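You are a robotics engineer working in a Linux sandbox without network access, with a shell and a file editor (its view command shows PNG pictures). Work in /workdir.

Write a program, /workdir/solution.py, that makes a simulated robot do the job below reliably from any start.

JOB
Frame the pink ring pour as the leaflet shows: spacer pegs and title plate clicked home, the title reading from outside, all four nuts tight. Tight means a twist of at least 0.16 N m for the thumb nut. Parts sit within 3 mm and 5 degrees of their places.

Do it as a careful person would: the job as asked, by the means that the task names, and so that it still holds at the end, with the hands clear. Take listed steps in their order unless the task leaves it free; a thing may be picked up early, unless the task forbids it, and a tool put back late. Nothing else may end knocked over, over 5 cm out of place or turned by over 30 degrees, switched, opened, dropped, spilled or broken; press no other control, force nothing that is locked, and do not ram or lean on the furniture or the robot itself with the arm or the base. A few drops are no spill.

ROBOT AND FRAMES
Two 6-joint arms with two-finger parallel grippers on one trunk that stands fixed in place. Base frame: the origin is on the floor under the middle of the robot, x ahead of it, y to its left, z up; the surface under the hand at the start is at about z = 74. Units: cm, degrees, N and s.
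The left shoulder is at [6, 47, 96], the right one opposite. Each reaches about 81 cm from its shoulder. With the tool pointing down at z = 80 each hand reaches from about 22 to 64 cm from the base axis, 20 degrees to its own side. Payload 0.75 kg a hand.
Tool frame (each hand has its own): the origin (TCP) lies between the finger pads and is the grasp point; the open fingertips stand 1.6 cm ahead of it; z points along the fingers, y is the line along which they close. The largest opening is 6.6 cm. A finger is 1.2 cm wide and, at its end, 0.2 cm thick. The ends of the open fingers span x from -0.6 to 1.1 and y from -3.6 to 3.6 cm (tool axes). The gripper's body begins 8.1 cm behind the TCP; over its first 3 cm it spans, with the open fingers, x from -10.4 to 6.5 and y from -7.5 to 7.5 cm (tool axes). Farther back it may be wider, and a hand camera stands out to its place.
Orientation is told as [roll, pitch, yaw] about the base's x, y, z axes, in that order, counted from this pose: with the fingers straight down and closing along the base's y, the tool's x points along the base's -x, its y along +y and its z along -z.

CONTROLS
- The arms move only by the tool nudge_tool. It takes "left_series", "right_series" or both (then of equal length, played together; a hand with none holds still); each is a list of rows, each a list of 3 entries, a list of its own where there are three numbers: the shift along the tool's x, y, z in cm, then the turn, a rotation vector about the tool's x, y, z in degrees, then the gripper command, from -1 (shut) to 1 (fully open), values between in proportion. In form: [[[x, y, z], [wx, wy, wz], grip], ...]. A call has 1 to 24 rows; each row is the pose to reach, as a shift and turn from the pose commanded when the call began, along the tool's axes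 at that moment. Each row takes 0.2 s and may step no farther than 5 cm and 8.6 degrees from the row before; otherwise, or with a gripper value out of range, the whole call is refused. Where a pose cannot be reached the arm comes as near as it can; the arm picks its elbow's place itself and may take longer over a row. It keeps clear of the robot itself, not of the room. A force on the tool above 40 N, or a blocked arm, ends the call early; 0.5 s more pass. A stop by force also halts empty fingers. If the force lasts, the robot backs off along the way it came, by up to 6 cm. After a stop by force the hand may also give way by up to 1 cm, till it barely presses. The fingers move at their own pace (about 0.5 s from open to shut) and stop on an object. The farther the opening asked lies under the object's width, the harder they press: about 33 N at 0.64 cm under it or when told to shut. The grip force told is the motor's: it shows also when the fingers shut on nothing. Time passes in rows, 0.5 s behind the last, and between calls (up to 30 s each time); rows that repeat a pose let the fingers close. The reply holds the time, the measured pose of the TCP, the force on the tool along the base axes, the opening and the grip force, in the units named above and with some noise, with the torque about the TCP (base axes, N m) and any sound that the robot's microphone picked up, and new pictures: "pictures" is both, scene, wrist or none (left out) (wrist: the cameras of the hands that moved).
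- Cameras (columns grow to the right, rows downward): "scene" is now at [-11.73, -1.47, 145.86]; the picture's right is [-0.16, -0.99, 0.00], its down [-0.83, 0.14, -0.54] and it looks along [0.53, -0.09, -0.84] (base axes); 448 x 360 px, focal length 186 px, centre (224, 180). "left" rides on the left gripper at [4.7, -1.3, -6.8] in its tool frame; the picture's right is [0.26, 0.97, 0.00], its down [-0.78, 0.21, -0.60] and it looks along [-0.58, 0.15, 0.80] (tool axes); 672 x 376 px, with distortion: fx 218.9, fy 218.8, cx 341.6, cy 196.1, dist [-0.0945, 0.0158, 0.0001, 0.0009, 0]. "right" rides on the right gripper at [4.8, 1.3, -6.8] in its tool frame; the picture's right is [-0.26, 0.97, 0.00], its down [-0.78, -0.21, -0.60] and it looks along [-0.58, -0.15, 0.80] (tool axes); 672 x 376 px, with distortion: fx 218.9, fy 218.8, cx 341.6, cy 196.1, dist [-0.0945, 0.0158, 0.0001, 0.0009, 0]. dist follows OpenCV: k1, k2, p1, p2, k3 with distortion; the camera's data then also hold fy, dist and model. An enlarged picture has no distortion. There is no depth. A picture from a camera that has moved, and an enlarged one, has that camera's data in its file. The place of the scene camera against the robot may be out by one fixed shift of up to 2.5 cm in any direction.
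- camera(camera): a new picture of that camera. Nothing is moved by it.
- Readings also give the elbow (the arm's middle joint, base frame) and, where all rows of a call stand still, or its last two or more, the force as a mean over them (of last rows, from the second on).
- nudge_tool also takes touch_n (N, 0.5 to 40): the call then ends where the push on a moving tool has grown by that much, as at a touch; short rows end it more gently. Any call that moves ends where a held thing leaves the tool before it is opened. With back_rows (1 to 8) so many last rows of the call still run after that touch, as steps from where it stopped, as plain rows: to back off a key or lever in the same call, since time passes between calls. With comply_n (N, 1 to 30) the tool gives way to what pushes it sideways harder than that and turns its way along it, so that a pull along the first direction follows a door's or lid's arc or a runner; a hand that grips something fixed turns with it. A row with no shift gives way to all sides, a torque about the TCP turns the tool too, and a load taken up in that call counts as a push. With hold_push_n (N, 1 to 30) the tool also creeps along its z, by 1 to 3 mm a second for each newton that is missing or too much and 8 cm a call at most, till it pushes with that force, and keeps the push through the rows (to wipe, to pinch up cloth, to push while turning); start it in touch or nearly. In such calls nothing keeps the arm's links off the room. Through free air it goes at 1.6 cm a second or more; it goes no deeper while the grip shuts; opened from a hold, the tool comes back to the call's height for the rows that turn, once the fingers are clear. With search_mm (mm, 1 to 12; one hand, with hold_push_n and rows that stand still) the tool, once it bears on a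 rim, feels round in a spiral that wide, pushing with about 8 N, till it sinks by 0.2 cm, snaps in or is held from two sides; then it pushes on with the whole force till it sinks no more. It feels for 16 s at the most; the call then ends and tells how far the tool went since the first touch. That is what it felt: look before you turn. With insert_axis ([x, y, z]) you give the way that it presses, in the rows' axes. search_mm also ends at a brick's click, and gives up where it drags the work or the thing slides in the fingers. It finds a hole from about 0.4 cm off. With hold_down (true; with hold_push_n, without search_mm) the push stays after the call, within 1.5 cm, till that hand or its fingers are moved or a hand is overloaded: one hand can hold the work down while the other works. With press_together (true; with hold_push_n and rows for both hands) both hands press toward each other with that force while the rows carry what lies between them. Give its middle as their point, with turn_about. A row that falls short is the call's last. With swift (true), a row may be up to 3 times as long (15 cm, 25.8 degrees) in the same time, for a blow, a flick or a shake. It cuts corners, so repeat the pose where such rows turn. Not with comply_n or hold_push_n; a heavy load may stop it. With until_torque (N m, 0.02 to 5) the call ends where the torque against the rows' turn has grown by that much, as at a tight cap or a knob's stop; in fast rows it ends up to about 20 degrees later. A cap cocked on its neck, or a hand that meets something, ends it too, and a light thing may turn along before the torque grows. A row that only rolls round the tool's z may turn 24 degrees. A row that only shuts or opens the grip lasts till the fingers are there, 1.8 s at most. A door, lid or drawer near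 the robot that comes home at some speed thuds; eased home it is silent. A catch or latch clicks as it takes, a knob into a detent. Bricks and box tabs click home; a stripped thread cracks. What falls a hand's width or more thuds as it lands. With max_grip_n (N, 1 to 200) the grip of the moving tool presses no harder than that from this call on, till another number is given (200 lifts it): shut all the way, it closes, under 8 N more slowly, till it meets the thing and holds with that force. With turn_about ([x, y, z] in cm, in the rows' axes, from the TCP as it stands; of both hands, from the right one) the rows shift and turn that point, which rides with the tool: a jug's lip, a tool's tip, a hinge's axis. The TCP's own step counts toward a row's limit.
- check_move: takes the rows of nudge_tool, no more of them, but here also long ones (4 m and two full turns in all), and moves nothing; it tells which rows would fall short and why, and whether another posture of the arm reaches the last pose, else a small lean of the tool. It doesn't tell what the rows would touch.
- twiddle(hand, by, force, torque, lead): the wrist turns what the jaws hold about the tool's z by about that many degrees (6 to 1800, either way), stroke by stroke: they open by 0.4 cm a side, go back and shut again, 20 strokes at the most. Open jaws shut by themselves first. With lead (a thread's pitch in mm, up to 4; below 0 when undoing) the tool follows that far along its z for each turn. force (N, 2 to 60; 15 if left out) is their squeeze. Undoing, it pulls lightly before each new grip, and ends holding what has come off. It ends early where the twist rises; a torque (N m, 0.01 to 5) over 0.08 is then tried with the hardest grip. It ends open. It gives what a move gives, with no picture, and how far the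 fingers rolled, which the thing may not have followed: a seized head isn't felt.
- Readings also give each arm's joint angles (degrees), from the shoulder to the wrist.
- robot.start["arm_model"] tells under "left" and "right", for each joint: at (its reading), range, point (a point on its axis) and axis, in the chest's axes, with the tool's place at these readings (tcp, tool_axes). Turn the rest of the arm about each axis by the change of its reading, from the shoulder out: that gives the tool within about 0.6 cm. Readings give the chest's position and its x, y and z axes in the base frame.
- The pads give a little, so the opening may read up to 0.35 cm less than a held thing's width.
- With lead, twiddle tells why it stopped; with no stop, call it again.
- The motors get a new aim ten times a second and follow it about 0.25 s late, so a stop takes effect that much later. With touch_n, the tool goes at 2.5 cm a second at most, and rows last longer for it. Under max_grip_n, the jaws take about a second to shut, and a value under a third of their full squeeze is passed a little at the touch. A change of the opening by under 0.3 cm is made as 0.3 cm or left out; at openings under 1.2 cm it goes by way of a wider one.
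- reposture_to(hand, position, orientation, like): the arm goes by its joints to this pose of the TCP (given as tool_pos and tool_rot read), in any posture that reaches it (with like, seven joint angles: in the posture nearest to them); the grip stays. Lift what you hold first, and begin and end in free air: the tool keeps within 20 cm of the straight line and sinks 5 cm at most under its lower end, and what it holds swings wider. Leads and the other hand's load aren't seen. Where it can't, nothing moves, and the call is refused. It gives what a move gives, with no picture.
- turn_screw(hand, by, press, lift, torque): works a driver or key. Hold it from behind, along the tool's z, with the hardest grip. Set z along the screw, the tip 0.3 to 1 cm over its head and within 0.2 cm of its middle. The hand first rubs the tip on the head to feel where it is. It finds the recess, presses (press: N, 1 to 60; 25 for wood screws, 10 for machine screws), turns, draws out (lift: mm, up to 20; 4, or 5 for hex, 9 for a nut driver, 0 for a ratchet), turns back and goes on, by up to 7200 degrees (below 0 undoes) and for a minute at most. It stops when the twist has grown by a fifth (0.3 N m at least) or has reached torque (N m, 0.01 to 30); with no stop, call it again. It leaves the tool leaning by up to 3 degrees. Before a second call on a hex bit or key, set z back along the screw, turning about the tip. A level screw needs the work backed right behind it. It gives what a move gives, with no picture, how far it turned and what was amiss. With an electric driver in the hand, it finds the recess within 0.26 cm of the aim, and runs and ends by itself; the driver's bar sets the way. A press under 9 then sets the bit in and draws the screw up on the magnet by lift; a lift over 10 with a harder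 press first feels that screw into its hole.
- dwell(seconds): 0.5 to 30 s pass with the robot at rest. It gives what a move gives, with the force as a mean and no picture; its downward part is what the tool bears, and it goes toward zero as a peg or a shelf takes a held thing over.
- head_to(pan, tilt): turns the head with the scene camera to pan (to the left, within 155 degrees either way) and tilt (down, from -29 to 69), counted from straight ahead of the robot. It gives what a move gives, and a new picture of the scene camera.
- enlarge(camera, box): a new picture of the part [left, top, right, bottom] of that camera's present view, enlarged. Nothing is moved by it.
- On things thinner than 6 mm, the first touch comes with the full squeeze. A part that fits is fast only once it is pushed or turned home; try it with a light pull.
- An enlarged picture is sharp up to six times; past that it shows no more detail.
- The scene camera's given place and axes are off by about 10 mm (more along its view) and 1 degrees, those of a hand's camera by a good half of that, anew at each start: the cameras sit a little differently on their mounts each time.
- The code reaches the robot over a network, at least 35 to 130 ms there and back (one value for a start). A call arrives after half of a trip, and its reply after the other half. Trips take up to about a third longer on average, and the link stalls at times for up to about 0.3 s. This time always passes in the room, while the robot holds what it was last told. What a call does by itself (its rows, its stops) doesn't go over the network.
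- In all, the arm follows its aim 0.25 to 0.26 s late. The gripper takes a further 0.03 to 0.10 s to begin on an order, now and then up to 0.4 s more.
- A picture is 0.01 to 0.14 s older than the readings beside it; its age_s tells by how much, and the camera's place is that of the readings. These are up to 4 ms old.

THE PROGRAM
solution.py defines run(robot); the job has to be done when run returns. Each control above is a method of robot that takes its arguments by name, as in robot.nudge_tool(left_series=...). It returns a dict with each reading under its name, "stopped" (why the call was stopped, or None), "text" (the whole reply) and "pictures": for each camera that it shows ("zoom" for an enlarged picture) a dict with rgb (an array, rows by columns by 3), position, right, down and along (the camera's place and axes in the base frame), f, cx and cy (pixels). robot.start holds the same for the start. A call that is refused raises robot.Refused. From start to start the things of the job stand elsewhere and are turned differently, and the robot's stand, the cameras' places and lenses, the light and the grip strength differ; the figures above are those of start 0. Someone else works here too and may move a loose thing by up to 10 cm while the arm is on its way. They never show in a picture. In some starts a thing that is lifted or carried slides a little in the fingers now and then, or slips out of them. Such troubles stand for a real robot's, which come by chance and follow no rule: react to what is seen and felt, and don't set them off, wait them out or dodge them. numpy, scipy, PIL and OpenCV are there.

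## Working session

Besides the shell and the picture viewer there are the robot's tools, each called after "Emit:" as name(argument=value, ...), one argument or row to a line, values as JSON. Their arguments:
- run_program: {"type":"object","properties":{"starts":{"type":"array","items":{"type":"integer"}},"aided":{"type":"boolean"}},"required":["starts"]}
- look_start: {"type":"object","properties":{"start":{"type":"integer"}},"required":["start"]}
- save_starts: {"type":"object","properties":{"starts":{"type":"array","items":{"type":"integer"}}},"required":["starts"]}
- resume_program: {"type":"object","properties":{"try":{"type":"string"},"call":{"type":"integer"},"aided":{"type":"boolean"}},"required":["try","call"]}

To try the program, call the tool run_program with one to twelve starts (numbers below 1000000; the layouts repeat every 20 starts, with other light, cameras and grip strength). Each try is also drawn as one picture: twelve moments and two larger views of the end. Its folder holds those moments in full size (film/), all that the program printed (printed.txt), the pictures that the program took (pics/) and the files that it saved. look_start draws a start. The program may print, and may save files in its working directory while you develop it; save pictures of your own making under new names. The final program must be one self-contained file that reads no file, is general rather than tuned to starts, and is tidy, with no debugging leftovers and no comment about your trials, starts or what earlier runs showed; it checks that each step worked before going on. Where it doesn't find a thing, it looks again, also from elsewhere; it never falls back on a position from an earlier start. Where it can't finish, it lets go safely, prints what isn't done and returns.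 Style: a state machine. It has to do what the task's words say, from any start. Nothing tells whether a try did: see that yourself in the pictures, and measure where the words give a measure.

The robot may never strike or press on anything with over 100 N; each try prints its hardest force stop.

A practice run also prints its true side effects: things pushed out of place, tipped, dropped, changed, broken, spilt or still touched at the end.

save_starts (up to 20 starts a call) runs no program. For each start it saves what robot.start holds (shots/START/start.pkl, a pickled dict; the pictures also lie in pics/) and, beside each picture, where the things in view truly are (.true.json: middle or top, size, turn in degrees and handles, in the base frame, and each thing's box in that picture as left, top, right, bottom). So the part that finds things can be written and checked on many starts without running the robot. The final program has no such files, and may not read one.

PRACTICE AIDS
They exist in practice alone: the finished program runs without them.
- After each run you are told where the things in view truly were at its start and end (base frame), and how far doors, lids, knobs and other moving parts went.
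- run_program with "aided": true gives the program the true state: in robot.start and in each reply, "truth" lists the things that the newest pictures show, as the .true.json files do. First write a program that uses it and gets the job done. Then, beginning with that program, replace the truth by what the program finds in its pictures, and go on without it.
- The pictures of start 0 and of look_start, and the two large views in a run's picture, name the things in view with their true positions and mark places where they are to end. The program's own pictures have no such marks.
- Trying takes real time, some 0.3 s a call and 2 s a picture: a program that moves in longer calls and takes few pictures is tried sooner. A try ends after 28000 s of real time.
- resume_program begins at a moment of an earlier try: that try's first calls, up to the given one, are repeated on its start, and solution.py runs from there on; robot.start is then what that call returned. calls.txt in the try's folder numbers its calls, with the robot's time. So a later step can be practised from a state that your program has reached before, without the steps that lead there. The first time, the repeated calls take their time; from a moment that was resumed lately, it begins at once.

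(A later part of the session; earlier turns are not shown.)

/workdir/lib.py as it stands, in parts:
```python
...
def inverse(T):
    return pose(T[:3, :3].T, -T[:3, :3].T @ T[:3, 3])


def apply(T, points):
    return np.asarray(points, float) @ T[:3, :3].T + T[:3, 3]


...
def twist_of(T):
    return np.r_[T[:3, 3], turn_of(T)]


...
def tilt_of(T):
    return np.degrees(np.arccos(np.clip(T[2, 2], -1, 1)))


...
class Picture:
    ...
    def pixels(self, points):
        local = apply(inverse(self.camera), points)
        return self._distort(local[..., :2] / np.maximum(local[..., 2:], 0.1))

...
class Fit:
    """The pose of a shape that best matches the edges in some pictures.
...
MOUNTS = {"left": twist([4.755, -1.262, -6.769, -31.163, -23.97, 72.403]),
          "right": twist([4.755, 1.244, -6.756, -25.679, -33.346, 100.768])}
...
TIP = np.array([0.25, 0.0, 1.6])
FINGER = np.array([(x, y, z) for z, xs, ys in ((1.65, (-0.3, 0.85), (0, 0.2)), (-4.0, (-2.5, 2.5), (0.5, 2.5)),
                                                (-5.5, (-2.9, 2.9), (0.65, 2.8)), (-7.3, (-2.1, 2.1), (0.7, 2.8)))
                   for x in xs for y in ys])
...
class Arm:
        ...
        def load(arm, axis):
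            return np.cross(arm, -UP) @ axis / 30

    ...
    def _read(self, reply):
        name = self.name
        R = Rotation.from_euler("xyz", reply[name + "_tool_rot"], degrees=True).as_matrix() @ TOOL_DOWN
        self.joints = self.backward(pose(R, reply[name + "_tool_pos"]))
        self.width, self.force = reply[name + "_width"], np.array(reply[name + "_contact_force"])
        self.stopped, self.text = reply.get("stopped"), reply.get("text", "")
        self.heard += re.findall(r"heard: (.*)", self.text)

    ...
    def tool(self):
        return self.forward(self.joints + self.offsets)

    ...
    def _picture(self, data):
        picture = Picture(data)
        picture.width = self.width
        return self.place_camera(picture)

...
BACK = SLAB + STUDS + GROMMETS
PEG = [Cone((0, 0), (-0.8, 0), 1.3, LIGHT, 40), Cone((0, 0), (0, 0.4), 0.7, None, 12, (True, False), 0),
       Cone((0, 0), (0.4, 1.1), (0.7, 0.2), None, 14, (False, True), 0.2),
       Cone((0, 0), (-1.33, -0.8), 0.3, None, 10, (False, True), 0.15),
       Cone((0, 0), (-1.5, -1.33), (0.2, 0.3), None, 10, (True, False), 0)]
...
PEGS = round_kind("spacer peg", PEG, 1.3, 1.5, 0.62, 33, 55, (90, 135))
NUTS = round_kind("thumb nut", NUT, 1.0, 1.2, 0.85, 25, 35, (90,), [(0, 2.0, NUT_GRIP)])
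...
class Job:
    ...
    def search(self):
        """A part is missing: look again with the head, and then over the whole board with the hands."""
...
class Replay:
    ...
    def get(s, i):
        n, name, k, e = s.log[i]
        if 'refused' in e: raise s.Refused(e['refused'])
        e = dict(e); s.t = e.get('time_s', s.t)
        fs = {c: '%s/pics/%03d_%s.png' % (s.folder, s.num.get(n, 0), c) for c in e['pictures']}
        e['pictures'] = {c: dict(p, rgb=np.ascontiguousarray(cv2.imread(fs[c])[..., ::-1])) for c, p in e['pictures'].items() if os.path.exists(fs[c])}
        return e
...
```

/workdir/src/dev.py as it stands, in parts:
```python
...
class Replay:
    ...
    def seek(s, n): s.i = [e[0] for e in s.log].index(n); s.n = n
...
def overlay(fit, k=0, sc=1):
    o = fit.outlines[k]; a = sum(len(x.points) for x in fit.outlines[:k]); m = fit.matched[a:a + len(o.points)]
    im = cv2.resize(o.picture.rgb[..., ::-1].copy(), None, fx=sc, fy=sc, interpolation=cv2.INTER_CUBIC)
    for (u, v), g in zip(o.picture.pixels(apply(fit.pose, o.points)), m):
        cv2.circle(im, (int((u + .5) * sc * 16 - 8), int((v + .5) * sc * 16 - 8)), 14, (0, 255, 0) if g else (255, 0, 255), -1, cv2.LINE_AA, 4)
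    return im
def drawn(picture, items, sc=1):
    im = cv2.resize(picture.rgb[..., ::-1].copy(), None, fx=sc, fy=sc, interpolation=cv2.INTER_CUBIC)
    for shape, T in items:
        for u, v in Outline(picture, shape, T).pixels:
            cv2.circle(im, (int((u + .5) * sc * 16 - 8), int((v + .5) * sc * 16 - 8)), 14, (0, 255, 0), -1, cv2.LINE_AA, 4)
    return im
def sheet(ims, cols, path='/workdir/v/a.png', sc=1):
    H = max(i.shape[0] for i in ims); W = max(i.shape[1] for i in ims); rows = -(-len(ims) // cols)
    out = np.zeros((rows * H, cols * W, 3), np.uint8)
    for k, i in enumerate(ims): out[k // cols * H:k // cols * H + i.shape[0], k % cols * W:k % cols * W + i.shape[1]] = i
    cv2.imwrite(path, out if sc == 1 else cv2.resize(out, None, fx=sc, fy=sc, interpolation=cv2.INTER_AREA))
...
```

View /workdir/v/a.png

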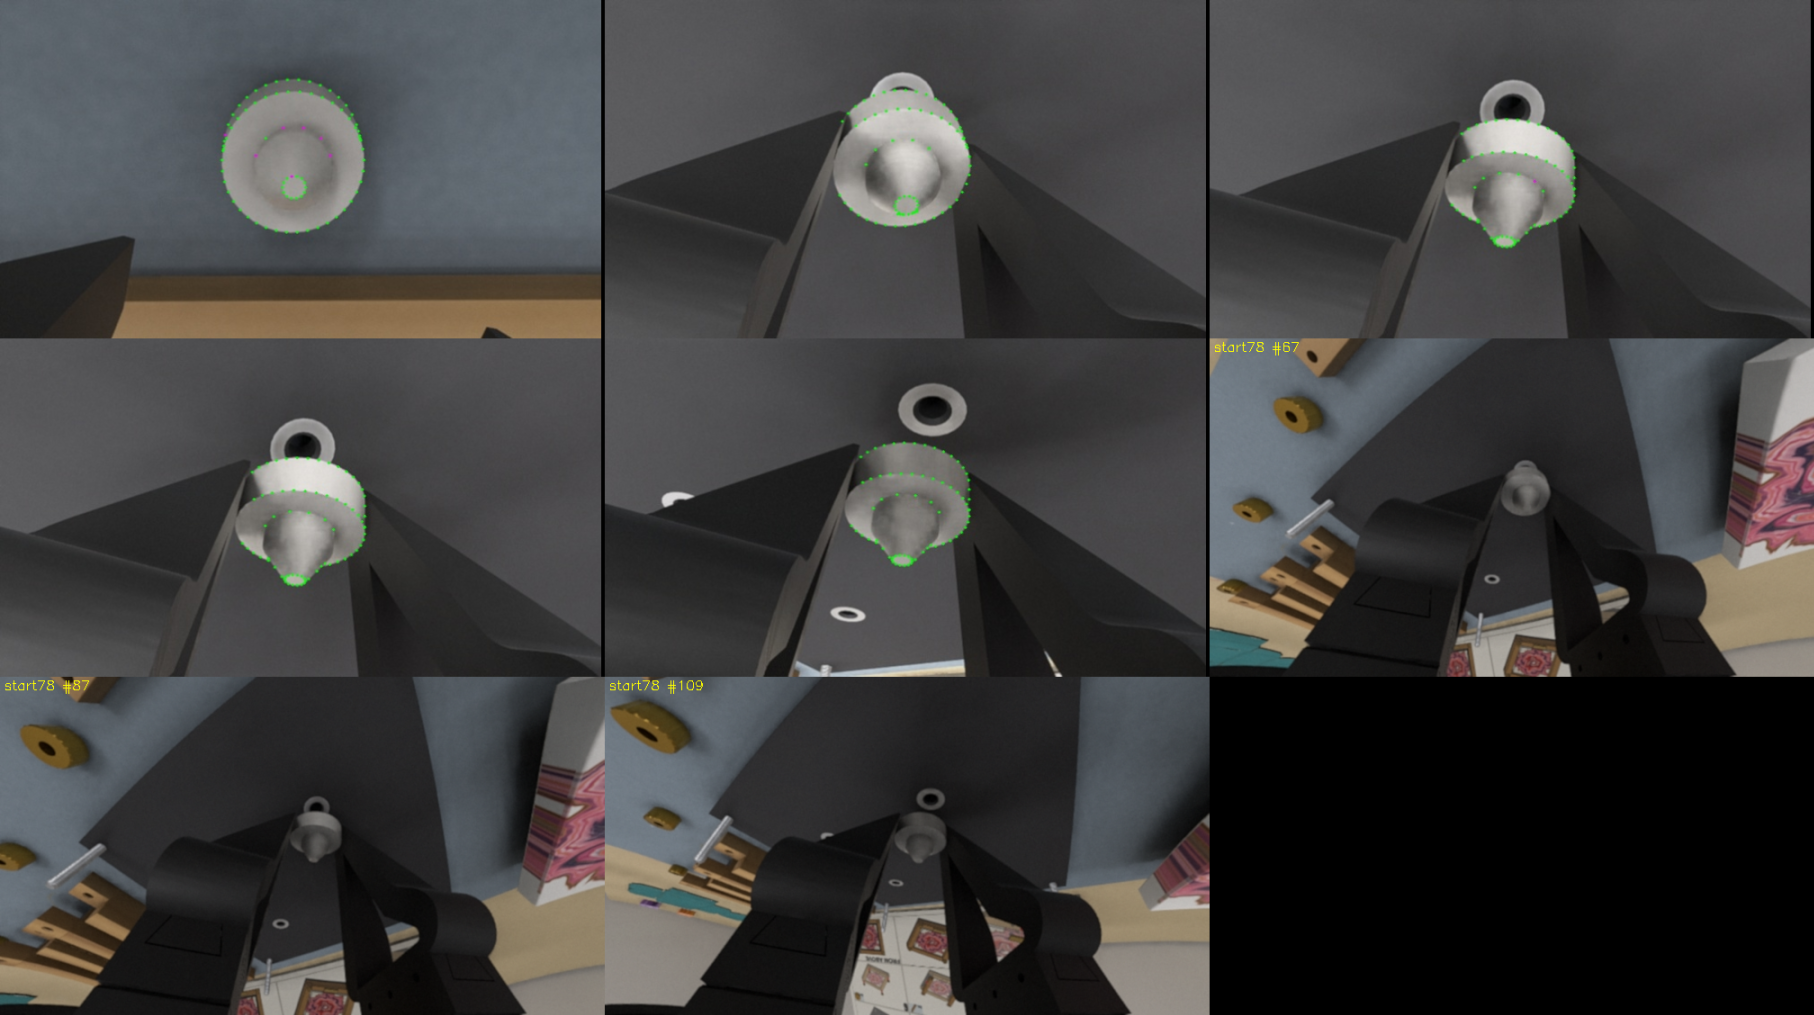

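```bash
cd /workdir; cat > an35.py <<'E'
from an12 import *
folder,ck,n0,n1=sys.argv[1],int(sys.argv[2]),int(sys.argv[3]),int(sys.argv[4])
r=Replay('runs/'+folder); job=pickle.load(open(sorted(glob.glob('runs/%s/ck_%04d_*.pkl'%(folder,ck)))[-1],'rb'))[2]
a=job.hands.arm if len(sys.argv)<6 else job.arms[sys.argv[5]=='right']
for n,name,k,e in r.log:
    if n0<=n<=n1 and a.name+'_width' in e:
        a._read(e); rows=k.get(a.name+'_series')
        print(n,name[:6],'%.1f'%e['time_s'],'q',a.joints,'tip',apply(a.tool(),TIP),'F',a.force,'T',np.array(e[a.name+'_torque']),'w',a.width,(len(rows),np.round(rows[-1][0],2),np.round(rows[-1][1],1)) if rows else '',a.stopped or '')
E
python3 an35.py 048_start78 65 64 86 | cut -c1-250
```

```text
64 nudge_ 107.2 q [ 26.32  23.82 119.11   1.77  37.75  12.02] tip [37.59 30.92 75.43] F [0.3 0.9 2.9] T [ 0.02  0.06 -0.02] w 2.44 (2, array([0., 0., 0.]), array([0., 0., 0.])) 
65 nudge_ 108.3 q [ 26.29  20.55 118.66   1.67  41.57  12.04] tip [37.64 30.95 77.62] F [ 0.   0.1 -3.4] T [ 0.03 -0.03  0.03] w 2.44 (3, array([-0.75, -0.27, -3.2 ]), array([ 0.5, -1.9,  0.1])) 
66 nudge_ 112.5 q [38.43 48.2  65.28  1.81 66.98 -5.78] tip [47.76 13.19 77.89] F [0.8 0.7 2. ] T [0.01 0.07 0.05] w 2.44 (18, array([-13.3 , -14.95,   1.13]), array([ 0.6,  1.8, 30.6])) 
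70 nudge_ 114.0 q [39.15 49.51 63.21 -0.38 67.95 -4.21] tip [48.15 12.98 77.66] F [-6.6  5.3  1.6] T [-0.07 -0.03 -0.05] w 2.44 (3, array([-0.71,  0.14, -0.17]), array([-2.2, -0.4, -0.3])) 
71 nudge_ 115.2 q [39.16 50.18 63.3  -0.58 66.88 -4.11] tip [48.28 12.93 76.98] F [-2.2  2.8  1.3] T [-0.03 -0.03 -0.05] w 2.44 (3, array([0.16, 0.05, 0.9 ]), array([-0.2,  0.3,  0. ])) 
72 nudge_ 116.3 q [39.14 50.64 63.23 -0.73 67.08 -4.17] tip [48.18 13.11 76.59] F [ 0.9 -0.3  0.7] T [ 0.    0.05 -0.03] w 2.44 (3, array([0.21, 0.01, 0.46]), array([-0.1,  0.5, -0. ])) 
73 nudge_ 117.5 q [39.18 50.6  63.36 -0.83 66.78 -4.1 ] tip [48.22 13.07 76.56] F [0.7 0.7 7. ] T [ 0.02  0.12 -0.01] w 2.44 (3, array([ 0.05, -0.01,  0.34]), array([ 0. ,  0.1, -0. ])) 
74 nudge_ 118.7 q [39.17 50.63 63.33 -0.83 66.78 -4.1 ] tip [48.23 13.07 76.55] F [ 1.5 -0.9 12.3] T [ 0.12  0.19 -0.05] w 2.44 (3, array([ 0.03, -0.01,  0.33]), array([ 0. ,  0.1, -0. ])) 
75 nudge_ 119.9 q [39.2  50.63 63.4  -0.91 66.41 -4.03] tip [48.31 13.01 76.52] F [-0.2 -0.5 14.1] T [ 0.15  0.21 -0.05] w 2.44 (3, array([-0.01, -0.  ,  0.3 ]), array([-0., -0., -0.])) 
76 nudge_ 121.0 q [39.2  50.61 63.43 -0.9  66.3  -4.03] tip [48.33 12.98 76.52] F [-5.6  5.  14.5] T [ 0.01  0.04 -0.06] w 2.44 (3, array([ 0.09, -0.08,  0.3 ]), array([ 0.2,  0.3, -0.2])) 
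77 nudge_ 122.6 q [39.2  50.56 63.46 -0.83 66.72 -4.07] tip [48.19 13.07 76.55] F [ 3.4 -3.1 -1.3] T [ 0.02 -0.02 -0.04] w 2.44 (5, array([-0.42,  0.05, -2.12]), array([-0.1, -1.4,  0. ])) 
78 nudge_ 128.0 q [39.34 50.88 63.03 -0.73 67.05 -3.97] tip [48.1  12.93 76.46] F [-4.2  2.9 11.5] T [0.12 0.18 0.  ] w 2.44 (24, array([ 0.44, -0.05,  1.8 ]), array([ 0.1,  1.4, -0. ])) 
79 nudge_ 129.5 q [39.33 50.84 63.15 -0.72 66.87 -3.98] tip [48.11 12.92 76.44] F [-4.7  2.2 17.3] T [0.15 0.12 0.  ] w 2.44 (4, array([ 0.42, -0.05,  0.86]), array([ 0.1,  1.1, -0. ])) 
80 nudge_ 130.8 q [39.37 50.73 63.43 -0.82 66.49 -3.8 ] tip [48.12 12.91 76.41] F [-4.5  2.4 21.1] T [ 0.19  0.07 -0.07] w 2.44 (4, array([ 0.42, -0.05,  0.86]), array([ 0.1,  1.1, -0. ])) 
81 nudge_ 132.2 q [39.36 50.77 63.4  -0.81 66.37 -3.82] tip [48.16 12.89 76.38] F [-0.8 -1.2 25.2] T [0.16 0.16 0.04] w 2.44 (4, array([ 0.34, -0.04,  0.69]), array([ 0.1,  0.9, -0. ])) 
82 nudge_ 133.6 q [39.35 50.83 63.38 -0.81 66.34 -3.92] tip [48.17 12.89 76.34] F [-0.6  1.3 28.3] T [ 0.21  0.07 -0.01] w 2.44 (4, array([ 0.34, -0.04,  0.69]), array([ 0.1,  0.9, -0. ])) 
83 nudge_ 134.9 q [39.35 50.88 63.7  -0.8  65.78 -3.73] tip [48.17 12.88 76.14] F [ 0.6 -0.4 29.2] T [ 0.18  0.05 -0.13] w 2.44 (4, array([ 0.34, -0.04,  0.69]), array([ 0.1,  0.9, -0. ])) 
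84 nudge_ 136.3 q [39.35 51.31 63.64 -0.84 65.9  -3.81] tip [48.05 12.99 75.76] F [-3.5  3.9 31.1] T [-0.1   0.01 -0.04] w 2.44 (4, array([ 0.34, -0.04,  0.69]), array([ 0.1,  0.9, -0. ])) 
85 nudge_ 138.5 q [39.32 51.47 63.27 -0.74 66.31 -3.88] tip [48.06 12.99 75.78] F [-0.4  1.3  7.7] T [ 0.02  0.01 -0.01] w 2.44 (8, array([-1.95,  0.24, -4.61]), array([-0.6, -5.5,  0. ])) 
86 nudge_ 140.5 q [39.31 50.58 62.55 -0.62 67.84 -3.85] tip [48.16 12.87 76.97] F [ 0.4 -1.1 -2.6] T [-0.1  -0.02  0.05] w 2.44 (7, array([-0.91,  0.12, -3.21]), array([ 0.1, -2.6,  0.2])) 
```

```bash
cd /workdir; cat an12.py; cat > an36.py <<'E'
from an12 import *
r=Replay('runs/048_start78'); job=pickle.load(open(glob.glob('runs/048_start78/ck_0065_*.pkl')[0],'rb'))[2]
a=job.hands.arm; a.width=2.44
print([(e[0],e[1],e[2]) for e in r.log if 66<e[0]<70])
r.seek(68); z=a._picture(r.get(r.i)['pictures']['zoom'])
print('held',twist_of(job.hands.held))
T=z.tool@job.hands.held
ims=[drawn(z,[(PEG,T)],2)]
for reaches in ((12,8,5,3,3),(6,4,3,3)):
    f=Fit([z],PEG,T,PEGS.held,reaches); print(f.quality,twist_of(inverse(z.tool)@f.pose),tilt_of(f.pose)); ims.append(overlay(f,0,2))
ims.append(cv2.resize(z.rgb[...,::-1],None,fx=2,fy=2,interpolation=cv2.INTER_CUBIC))
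H,W=ims[0].shape[:2]
sheet([i[H//2-300:H//2+300,W//2-300:W//2+300] for i in ims],2)
E
python3 an36.py; grep -h "^  held" runs/048_start*/out.txt | grep "w 2.4[2-9]\|w 2.5" | head -70
```

```text
from lib import *
def at(folder,ck):
    r=Replay('runs/'+folder); n,t,job=pickle.load(open(sorted(glob.glob('runs/%s/ck_%04d_*.pkl'%(folder,ck)))[-1],'rb'))
    attach(job,r); r.seek(n); NOW['r']=r; return r,job
if __name__=='__main__':
  for ck in (334,383,496):
    r,job=at('034_start0',ck); h,b=job.hands,job.bench
    target,view=h.hover(job.place,5.1)
    r.i-=1; r.n-=1; head=b.overhead(h.arm,[h.thing.solid()])[0]
    others=[h.thing.solid()]
    print('rail rel',twist_of(inverse(target)@h.thing.pose))
    for name,pic in (('wrist',view[0]),('head',head)):
        for tag,shape,rest in (('slab+studs',SLAB+STUDS,[(b.frame()[9:],b.back)]),('painting',[s.placed(PAINTING_SEAT.pose) for s in PAINTING],[]),('all',b.frame(),[])):
            f=Fit([pic],shape,b.seen_back,(1,1,.02,.1,.1,2),others=others+rest)
            print(name,tag,'%.2f'%f.quality,f.count,twist_of(inverse(b.seen_back)@f.pose),np.sqrt(np.diag(f.spread)))
        f=Fit([pic],LOWER_RAIL,h.thing.pose,(1,1,.3,1,1,2))
        print(name,'rail','%.2f'%f.quality,f.count,twist_of(inverse(h.thing.pose)@f.pose),np.sqrt(np.diag(f.spread)))
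    if ck==334: sheet([drawn(view[0],[(b.frame(),b.seen_back)],2),drawn(head,[(b.frame(),b.seen_back),h.thing.solid()],2)],1)
[(67, 'camera', {'camera': 'left'}), (68, 'enlarge', {'camera': 'left', 'box': [266, 109, 438, 241]}), (69, 'enlarge', {'camera': 'scene', 'box': [155, 144, 247, 210]})]
held [  0.29   0.03   0.92  23.27 178.39   0.2 ]
0.881578947368421 [   0.77   -0.18    0.26  -23.27 -178.41   -3.64] 2.1775988751954896
0.4383561643835616 [  0.43  -0.05   0.73  23.14 177.4    3.83] 2.6383434930514476
  held #68 True [   0.17   -0.      1.     66.11 -158.83   -2.41] w 2.43
  held #108 True [   0.17    0.      1.1    82.62 -144.51  -14.07] w 2.43
  held #147 True [   0.11    0.01    0.88   22.32 -170.89   -1.39] w 2.43
  held #178 True [   0.25   -0.02    0.97  -23.25 -178.17   -1.14] w 2.43
  held #200 True [   0.13   -0.01    1.1   134.29 -103.18  -19.62] w 2.43
  held #232 True [   0.28   -0.02    1.06 -123.41 -123.18   10.2 ] w 2.43
  held #256 True [   0.11   -0.01    1.14   42.   -159.04   -6.6 ] w 2.43
  held #70 True [  0.26   0.06   0.91  22.38 170.66   3.6 ] w 2.43
  held #102 True [  0.33   0.05   0.95  -0.23 172.09  -2.32] w 2.43
  held #131 True [  0.3    0.04   1.11 -42.28 159.    -9.27] w 2.43
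  held #162 True [  0.45   0.04   1.16  60.55 144.06   8.6 ] w 2.43
  held #68 True [   0.17    0.04    1.13   66.02 -159.59   -3.93] w 2.43
  held #103 True [   0.14    0.02    1.17   82.18 -142.31   -7.34] w 2.43
  held #138 True [   0.13   -0.      1.06  -22.63 -170.61    3.  ] w 2.43
  held #159 True [   0.05    0.02    1.15  118.02 -117.54  -13.74] w 2.43
  held #189 True [   0.25    0.      1.07  -65.77 -158.78    1.81] w 2.43
  held #211 True [   0.15    0.03    1.08   82.82 -143.23  -11.47] w 2.43
  held #70 True [  -0.04    0.05    1.08   20.95 -155.22   -2.05] w 2.45
  held #101 True [   0.1    -0.04    1.06   79.16 -134.98  -13.03] w 2.45
  held #134 True [  0.41   0.06   1.04  42.67 159.13   6.91] w 2.43
  held #158 True [   0.14   -0.02    1.14  -22.09 -162.23   -0.57] w 2.45
  held #192 True [   0.22    0.05    1.    -23.73 -178.39    2.35] w 2.45
  held #217 True [  0.12  -0.03   1.18 128.91 -99.15 -26.22] w 2.45
  held #70 True [  0.19  -0.02   0.8   22.94 178.3    0.65] w 2.42
  held #99 True [  0.61  -0.02   1.07  66.52 159.11   4.94] w 2.42
  held #147 True [  0.31  -0.02   0.97  22.5  170.33   0.81] w 2.42
  held #177 True [  0.46  -0.01   1.1   -0.41 156.38   2.57] w 2.45
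  held #69 True [   0.19    0.02    0.99   86.59 -149.28   -3.85] w 2.46
  held #106 True [   0.3    -0.02    1.07  -22.45 -170.55    1.45] w 2.43
  held #135 True [   0.04    0.03    1.12   75.68 -130.34  -20.46] w 2.46
  held #168 True [  0.07  -0.01   1.17 129.5  -98.85 -26.48] w 2.46
  held #71 True [  0.5    0.04   1.01 -60.78 150.86 -18.44] w 2.48
  held #113 True [   0.23    0.06    1.14   44.79 -166.51   -3.4 ] w 2.43
  held #146 True [   0.11    0.04    0.9    23.18 -170.12    3.39] w 2.46
  held #186 True [   0.11    0.07    0.87  123.76 -123.78   -9.31] w 2.43
  held #232 True [   0.3     0.01    0.92 -107.27  140.72  -15.4 ] w 2.50
  held #270 True [   0.21    0.06    1.11   66.1  -159.76   -8.02] w 2.43
  held #300 True [   0.31   -0.04    0.85  -23.44 -177.97   -3.63] w 2.46
  held #325 True [   0.2     0.06    1.05  134.12 -102.09  -17.93] w 2.43
  held #71 True [   0.21   -0.04    1.17   82.71 -143.37  -11.33] w 2.43
  held #102 True [   0.09    0.02    1.12 -114.07 -112.75   22.29] w 2.43
  held #131 True [   0.01   -0.05    1.24   75.65 -130.4   -20.93] w 2.43
  held #160 True [  0.33   0.04   0.97  22.52 171.21   5.99] w 2.45
  held #187 True [  0.11  -0.04   1.09 169.68 -45.8  -24.07] w 2.43
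  held #68 True [   0.17   -0.02    1.09    0.47 -171.96    2.03] w 2.44
  held #102 True [   0.21   -0.03    1.03   86.28 -148.77   -3.12] w 2.44
  held #130 True [   0.15   -0.02    1.06   44.6  -165.91   -0.64] w 2.44
  held #161 True [  0.49  -0.02   1.14  40.63 150.94   6.22] w 2.44
  held #68 True [   0.21   -0.02    1.04   44.47 -165.65    1.67] w 2.43
  held #95 True [  -0.06   -0.02    1.29 -109.74 -111.39   35.06] w 2.43
  held #127 True [   0.03    0.      1.08 -129.2   -97.62   25.57] w 2.43
  held #157 True [   0.15   -0.01    1.05   83.03 -143.4   -11.56] w 2.43
  held #72 True [  0.36   0.01   0.96  82.31 144.45  14.52] w 2.43
  held #106 True [   0.08   -0.01    1.04 -101.04 -131.59   13.16] w 2.43
  held #136 True [   0.13    0.      0.99 -101.32 -131.18   13.17] w 2.43
  held #164 True [  0.49   0.     1.09 -19.6  147.1   -4.21] w 2.43
  held #194 True [   0.03    0.01    1.19 -150.29  -62.28   44.13] w 2.43
  held #69 True [   0.78   -0.18    0.25  -23.44 -178.36   -3.64] w 2.44
  held #89 True [   0.66   -0.2    -0.27  -21.34 -157.17    4.02] w 2.44
  held #111 True [   0.65   -0.2    -0.31  -21.45 -158.28    4.06] w 2.44
```

View /workdir/v/a.png

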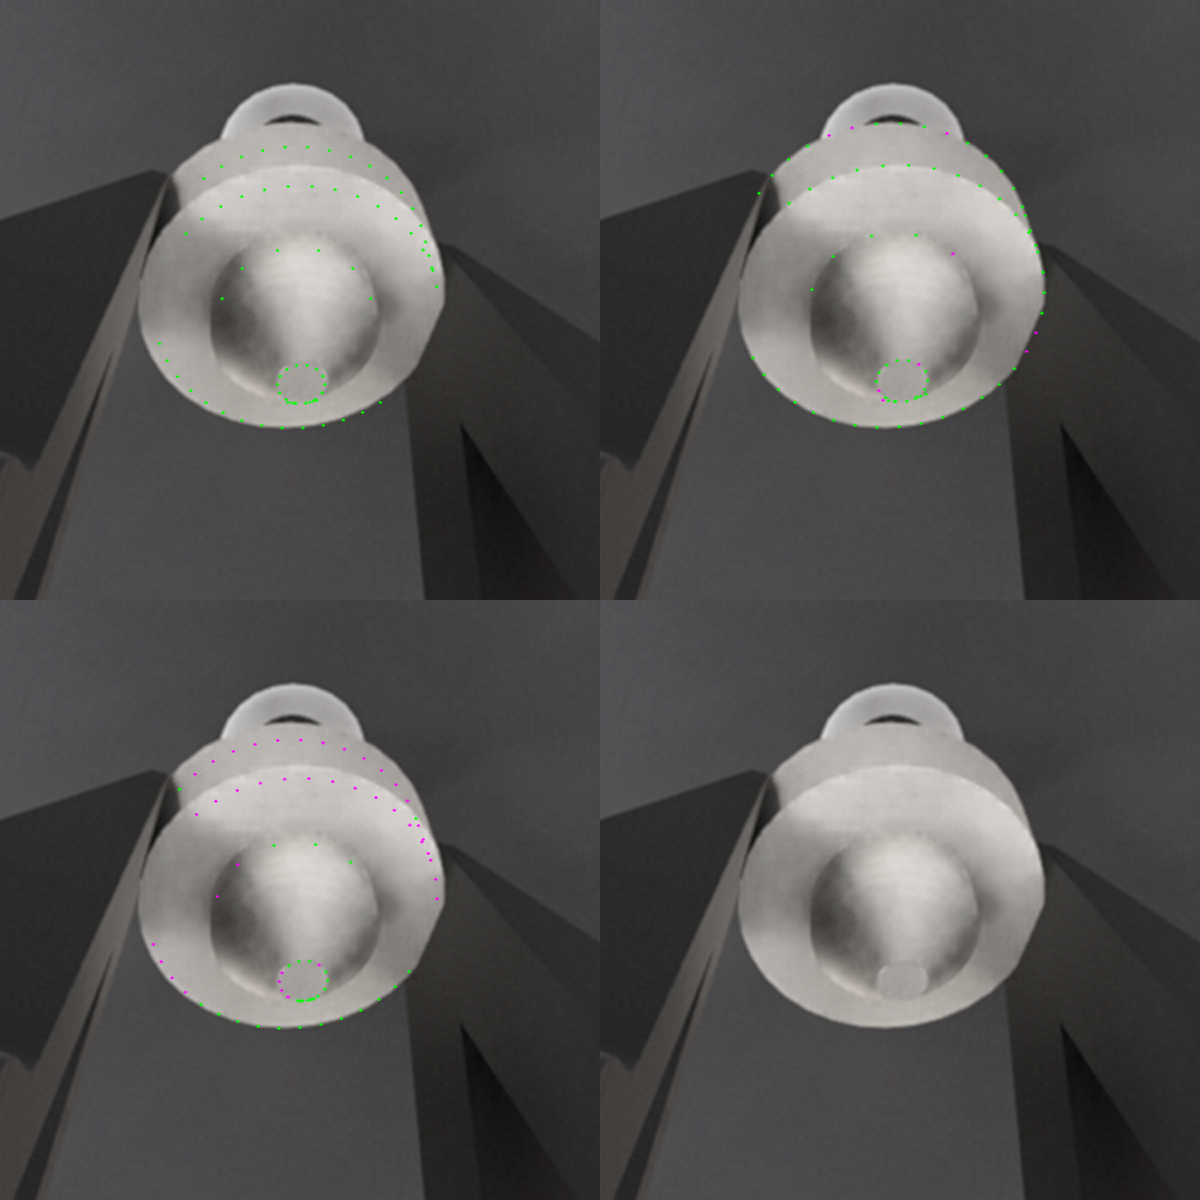

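```bash
cd /workdir; cat > an36.py <<'E'
from an12 import *
ims=[]
for folder,ck,ns in (('048_start78',65,(67,87)),('048_start65',None,None)):
    r=Replay('runs/'+folder)
    if ck is None:
        ck=int(sorted(glob.glob('runs/%s/ck_*_insert.pkl'%folder))[0].split('ck_')[1][:4]); ns=[e[0] for e in r.log if e[0]>ck and e[1]=='camera'][:1]
    job=pickle.load(open(glob.glob('runs/%s/ck_%04d_*.pkl'%(folder,ck))[0],'rb'))[2]
    a=job.hands.arm; a.width=2.44
    for n in ns:
        r.seek(n); w=a._picture(r.get(r.i)['pictures'][a.name]); z=a._picture(r.get(r.i+1)['pictures']['zoom'])
        print(folder,n,w.focal,w.centre,z.focal,z.centre,z.rgb.shape,r.log[r.i+1][2],twist_of(inverse(w.camera)@z.camera),twist_of(inverse(MOUNTS[a.name])@a.mount))
        for p,sc in ((w,4),(z,1)):
            im=drawn(p,[(PEG,p.tool@job.hands.held)],sc)
            for side in (-1,1):
                for u,v in p.pixels(apply(p.tool,[(x,side*1.25,1.65) for x in (-.3,.85)])): cv2.circle(im,(int((u+.5)*sc),int((v+.5)*sc)),3,(0,0,255),-1)
            c=(p.pixels(apply(p.tool,(.25,0,1)))*sc).astype(int)
            ims.append(cv2.resize(cv2.copyMakeBorder(im,200,200,200,200,0)[c[1]+50:c[1]+350,c[0]+50:c[0]+350],None,fx=1.6,fy=1.6))
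sheet(ims,2)
E
python3 an36.py
```

```text
048_start78 67 [218.9 218.8] [341.1 195.6] [608.3 608.3] [305.1 249.6] (378, 672, 3) {'camera': 'left', 'box': [266, 109, 438, 241]} [-0.   -0.01 -0.01  0.   -0.    0.  ] [-0.42  0.05 -2.25 -0.37 -0.03  0.05]
048_start78 87 [218.9 218.8] [341.1 195.6] [554.8 554.8] [311.6 249.9] (378, 672, 3) {'camera': 'left', 'box': [257, 101, 444, 245]} [-0.   -0.   -0.   -0.01  0.   -0.  ] [-0.42  0.05 -2.25 -0.37 -0.03  0.05]
048_start65 70 [218.9 218.8] [341.1 195.6] [482.1 482.1] [336.3 295.8] (378, 672, 3) {'camera': 'left', 'box': [235, 69, 448, 232]} [-0.  0. -0. -0. -0. -0.] [ 0.09  0.77  0.65  0.56 -0.12 -0.16]
```

View /workdir/v/a.png

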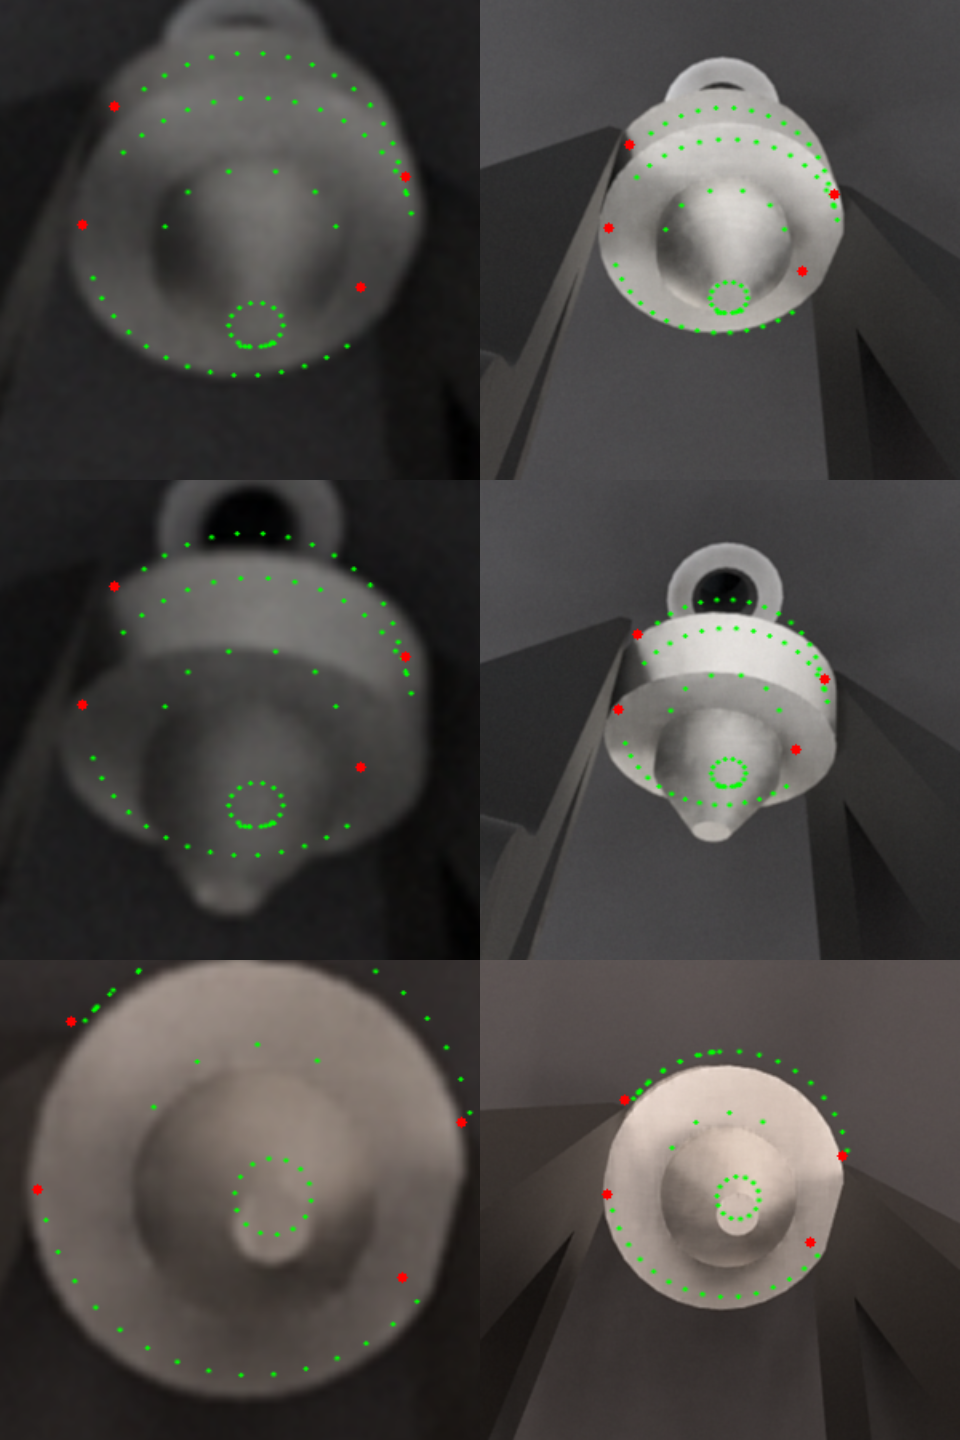

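```bash
cd /workdir; cat > an37.py <<'E'
from an12 import *
import re
for f in sorted(glob.glob('runs/036_*')+glob.glob('runs/048_*')+glob.glob('runs/035_*')):
    cks=sorted(glob.glob(f+'/ck_*.pkl'))
    job=pickle.load(open([c for c in cks if 'survey' in c][0],'rb'))[2]
    L=open(f+'/out.txt').read().split('\n'); D={'left':[],'right':[]}
    for i,l in enumerate(L):
        m=re.match(r'== #(\d+) .* insert',l)
        if m and L[i-1].startswith('  grasp'):
            j=pickle.load(open(glob.glob(f+'/ck_%04d_insert.pkl'%int(m.group(1)))[0],'rb'))[2]
            if j.seat.kind not in (PEGS,NUTS): continue
            h=[x for x in L[i:i+8] if x.startswith('  held')]
            if not h: continue
            p=np.array(re.search(r'\[(.*?)\]',h[0]).group(1).split(),float)[:3]; e=j.hands.held[:3,3]; c=j.hands.arm.mount[:3,3]
            D[j.hands.arm.name].append([np.linalg.norm(p-c)-np.linalg.norm(e-c),p[1]])
    s=f[5:]+' z %.2f'%job.bench.home[2,3]
    for a in job.arms:
        s+=' | %s depth %5.2f y %5.2f n%d'%(twist_of(inverse(MOUNTS[a.name])@a.mount)[:3],*(np.median(D[a.name],0) if D[a.name] else (9,9)),len(D[a.name]))
    print(s)
E
python3 an37.py; python3 - <<'E'
import pickle
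for s in range(0,20,3):
    p=pickle.load(open('/workdir/shots/%d/start.pkl'%s,'rb'))['pictures']
    print(s,[(k,v['f'],v.get('fy'),v['cx'],v['cy'],v.get('dist')) for k,v in p.items()])
E
```

```text
035_start20 z 75.65 | [ 0.07 -0.53  0.02] depth  9.00 y  9.00 n0 | [ 0.31 -0.63 -0.86] depth  0.04 y -0.01 n8
035_start21 z 75.80 | [ 1.09 -0.36 -0.33] depth  0.00 y  0.03 n5 | [ 0.18 -0.61  0.28] depth  0.07 y  0.00 n3
035_start22 z 75.76 | [ 0.02 -0.34  0.3 ] depth -0.02 y -0.01 n2 | [-0.   -0.16  0.01] depth -0.07 y  0.03 n2
035_start24 z 75.79 | [-0.6   0.4  -0.32] depth  9.00 y  9.00 n0 | [-0.33  0.44 -0.65] depth  0.04 y  0.01 n8
035_start25 z 75.76 | [0.52 0.09 1.23] depth  0.00 y -0.01 n4 | [-0.31  0.51 -0.35] depth  0.02 y  0.01 n4
035_start26 z 75.80 | [ 0.23 -0.47 -1.07] depth  0.05 y  0.04 n1 | [-0.06  0.37 -0.96] depth -0.00 y -0.04 n3
035_start29 z 75.82 | [ 0.26 -0.1   0.01] depth  0.01 y -0.04 n2 | [ 0.43  0.47 -0.39] depth  0.02 y  0.01 n8
035_start30 z 75.65 | [0.43 0.64 0.05] depth  0.06 y -0.04 n1 | [ 0.22 -0.23  0.14] depth -0.02 y  0.05 n7
035_start34 z 75.70 | [-0.19  0.88  0.33] depth -0.03 y  0.01 n4 | [ 0.01 -0.48  0.86] depth -0.02 y  0.00 n5
035_start35 z 75.74 | [-0.28 -0.34  1.22] depth  0.06 y  0.04 n4 | [ 0.45 -0.02 -1.03] depth  0.05 y -0.08 n4
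035_start37 z 75.77 | [0.47 0.12 0.65] depth -0.03 y  0.02 n3 | [-0.33 -0.14  0.26] depth -0.05 y  0.01 n6
035_start38 z 75.75 | [-0.47 -0.44 -0.83] depth  0.00 y -0.06 n36 | [-0.31 -0.05  1.21] depth  9.00 y  9.00 n0
036_start23 z 75.60 | [0.46 0.56 0.95] depth -0.05 y  0.09 n2 | [ 0.21 -0.28 -0.64] depth -0.01 y -0.04 n6
036_start27 z 75.71 | [ 0.29 -0.5  -0.22] depth  0.01 y -0.04 n2 | [-0.24  0.05 -0.26] depth -0.00 y -0.01 n6
036_start28 z 75.55 | [ 0.25 -0.36 -1.18] depth -0.00 y  0.02 n4 | [0.07 0.2  0.77] depth -0.00 y -0.05 n4
036_start31 z 75.77 | [ 0.35  0.08 -0.56] depth -0.00 y -0.03 n3 | [-0.02 -0.82  0.93] depth -0.02 y -0.01 n5
036_start32 z 75.74 | [-0.14  0.37  0.08] depth  0.04 y -0.07 n4 | [0.22 0.17 0.85] depth  0.02 y  0.03 n4
036_start33 z 75.88 | [-0.33 -0.33  0.12] depth  0.00 y  0.01 n1 | [0.23 0.32 0.27] depth  0.00 y -0.03 n7
036_start36 z 75.84 | [0.44 0.4  1.24] depth -0.03 y  0.04 n3 | [0.08 0.6  0.59] depth -0.02 y  0.00 n5
036_start39 z 75.81 | [0.07 0.2  0.51] depth -0.04 y  0.03 n4 | [ 0.44  0.32 -0.44] depth  0.00 y -0.05 n4
036_start42 z 75.74 | [-0.31 -0.06  0.02] depth -0.01 y -0.04 n2 | [-0.65 -0.48 -1.2 ] depth  0.06 y  0.02 n5
036_start45 z 75.72 | [ 0.31 -0.24 -1.37] depth -0.04 y -0.01 n5 | [0.37 0.02 0.59] depth -0.01 y -0.01 n4
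036_start55 z 75.75 | [ 0.36  0.14 -0.1 ] depth  0.01 y  0.05 n4 | [-0.07  0.28 -0.8 ] depth -0.04 y -0.05 n4
036_start58 z 75.57 | [ 0.25 -0.06  0.03] depth -0.04 y -0.07 n6 | [ 0.04  0.11 -1.25] depth  0.05 y -0.02 n2
048_start40 z 75.72 | [-0.16  0.71 -0.46] depth  9.00 y  9.00 n0 | [-0.25  0.2   0.97] depth  0.03 y  0.00 n9
048_start41 z 75.71 | [-0.02  0.81  0.92] depth -0.02 y  0.05 n5 | [ 0.53 -0.2  -0.97] depth -0.03 y -0.04 n3
048_start44 z 75.81 | [0.29 0.12 0.36] depth  9.00 y  9.00 n0 | [-0.36 -0.22  0.67] depth  0.03 y  0.02 n8
048_start46 z 75.88 | [ 0.65  0.01 -0.92] depth  0.01 y  0.05 n1 | [-0.67 -0.26 -0.64] depth -0.03 y -0.03 n3
048_start48 z 75.53 | [ 0.05 -0.36 -0.3 ] depth -0.03 y -0.02 n4 | [-0.18  0.06  0.2 ] depth -0.01 y -0.04 n4
048_start49 z 75.80 | [ 0.21 -0.16  0.69] depth  0.04 y -0.01 n2 | [-0.11  0.07  0.71] depth -0.02 y  0.02 n6
048_start50 z 75.73 | [-0.58 -0.13  0.91] depth  9.00 y  9.00 n0 | [ 0.09  0.27 -0.33] depth  0.01 y  0.05 n11
048_start53 z 75.77 | [ 0.37 -0.02 -0.46] depth  0.00 y  0.02 n1 | [ 0.15  0.18 -0.02] depth  0.02 y -0.05 n7
048_start54 z 75.65 | [-0.52  0.15 -0.35] depth  0.02 y -0.02 n4 | [-0.01 -0.53 -1.23] depth -0.00 y -0.01 n4
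048_start57 z 75.77 | [0.7  0.14 0.  ] depth -0.04 y -0.02 n3 | [ 0.05 -0.3   0.17] depth  0.03 y -0.02 n5
048_start65 z 75.71 | [0.09 0.77 0.65] depth -0.00 y  0.00 n4 | [ 0.22 -0.26  0.8 ] depth  0.01 y  0.01 n4
048_start78 z 75.67 | [-0.42  0.05 -2.25] depth -0.85 y -0.18 n1 | [-0.14  0.11 -0.33] depth  9.00 y  9.00 n0
0 [('scene', 185.7, None, 224.0, 180.0, None), ('right', 218.9, 218.8, 341.6, 196.1, array([-0.0945,  0.0158,  0.0001,  0.0009,  0.    ])), ('left', 218.9, 218.8, 341.6, 196.1, array([-0.0945,  0.0158,  0.0001,  0.0009,  0.    ]))]
3 [('scene', 195.1, None, 224.0, 180.0, None), ('right', 218.9, 218.8, 341.6, 196.1, array([-0.0945,  0.0158,  0.0001,  0.0009,  0.    ])), ('left', 218.9, 218.8, 341.6, 196.1, array([-0.0945,  0.0158,  0.0001,  0.0009,  0.    ]))]
6 [('scene', 228.0, None, 224.0, 180.0, None), ('right', 218.9, 218.8, 341.6, 196.1, array([-0.0945,  0.0158,  0.0001,  0.0009,  0.    ])), ('left', 218.9, 218.8, 341.6, 196.1, array([-0.0945,  0.0158,  0.0001,  0.0009,  0.    ]))]
9 [('scene', 175.3, None, 224.0, 180.0, None), ('right', 218.9, 218.8, 341.6, 196.1, array([-0.0945,  0.0158,  0.0001,  0.0009,  0.    ])), ('left', 218.9, 218.8, 341.6, 196.1, array([-0.0945,  0.0158,  0.0001,  0.0009,  0.    ]))]
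12 [('scene', 168.2, None, 224.0, 180.0, None), ('right', 218.9, 218.8, 341.6, 196.1, array([-0.0945,  0.0158,  0.0001,  0.0009,  0.    ])), ('left', 218.9, 218.8, 341.6, 196.1, array([-0.0945,  0.0158,  0.0001,  0.0009,  0.    ]))]
15 [('scene', 222.2, None, 224.0, 180.0, None), ('right', 218.9, 218.8, 341.6, 196.1, array([-0.0945,  0.0158,  0.0001,  0.0009,  0.    ])), ('left', 218.9, 218.8, 341.6, 196.1, array([-0.0945,  0.0158,  0.0001,  0.0009,  0.    ]))]
18 [('scene', 182.0, None, 224.0, 180.0, None), ('right', 218.9, 218.8, 341.6, 196.1, array([-0.0945,  0.0158,  0.0001,  0.0009,  0.    ])), ('left', 218.9, 218.8, 341.6, 196.1, array([-0.0945,  0.0158,  0.0001,  0.0009,  0.    ]))]
```

```bash
cd /workdir; cat > an36.py <<'E'
from an12 import *
ims=[]
folder='048_start78'
r=Replay('runs/'+folder); job=pickle.load(open(glob.glob('runs/%s/ck_0065_*.pkl'%folder)[0],'rb'))[2]; a=job.hands.arm
ns=[e[0] for e in r.log if e[1]=='camera' and e[2]['camera']=='left']; print(ns)
for n in ns[:1]+ns[8:11]:
    r.seek(n); a.width=[x for x in r.log[:r.i] if 'left_width' in x[3]][-1][3]['left_width']; w=a._picture(r.get(r.i)['pictures'][a.name])
    print(n,a.width,twist_of(inverse(w.tool)@w.camera))
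    im=drawn(w,[(BACK,job.bench.home)],2); im=(255*(im/255.)**.6).astype(np.uint8)
    for side in (-1,1):
        for u,v in w.pixels(apply(w.tool,(FINGER+[0,a.width/2,0])*[1,side,1])): cv2.circle(im,(int((u+.5)*2),int((v+.5)*2)),3,(0,0,255),-1)
    ims.append(im)
sheet(ims,2,sc=.72)
E
python3 an36.py
```

```text
[9, 11, 13, 15, 17, 19, 21, 23, 25, 57, 67, 87, 109]
9 6.59 [  5.91  -2.    -8.6  -31.47 -24.22  72.41]
25 6.59 [  5.91  -2.    -8.6  -31.47 -24.22  72.41]
57 4.7 [  5.91  -2.    -8.6  -31.47 -24.22  72.41]
67 2.44 [  5.91  -2.    -8.6  -31.47 -24.22  72.41]
```

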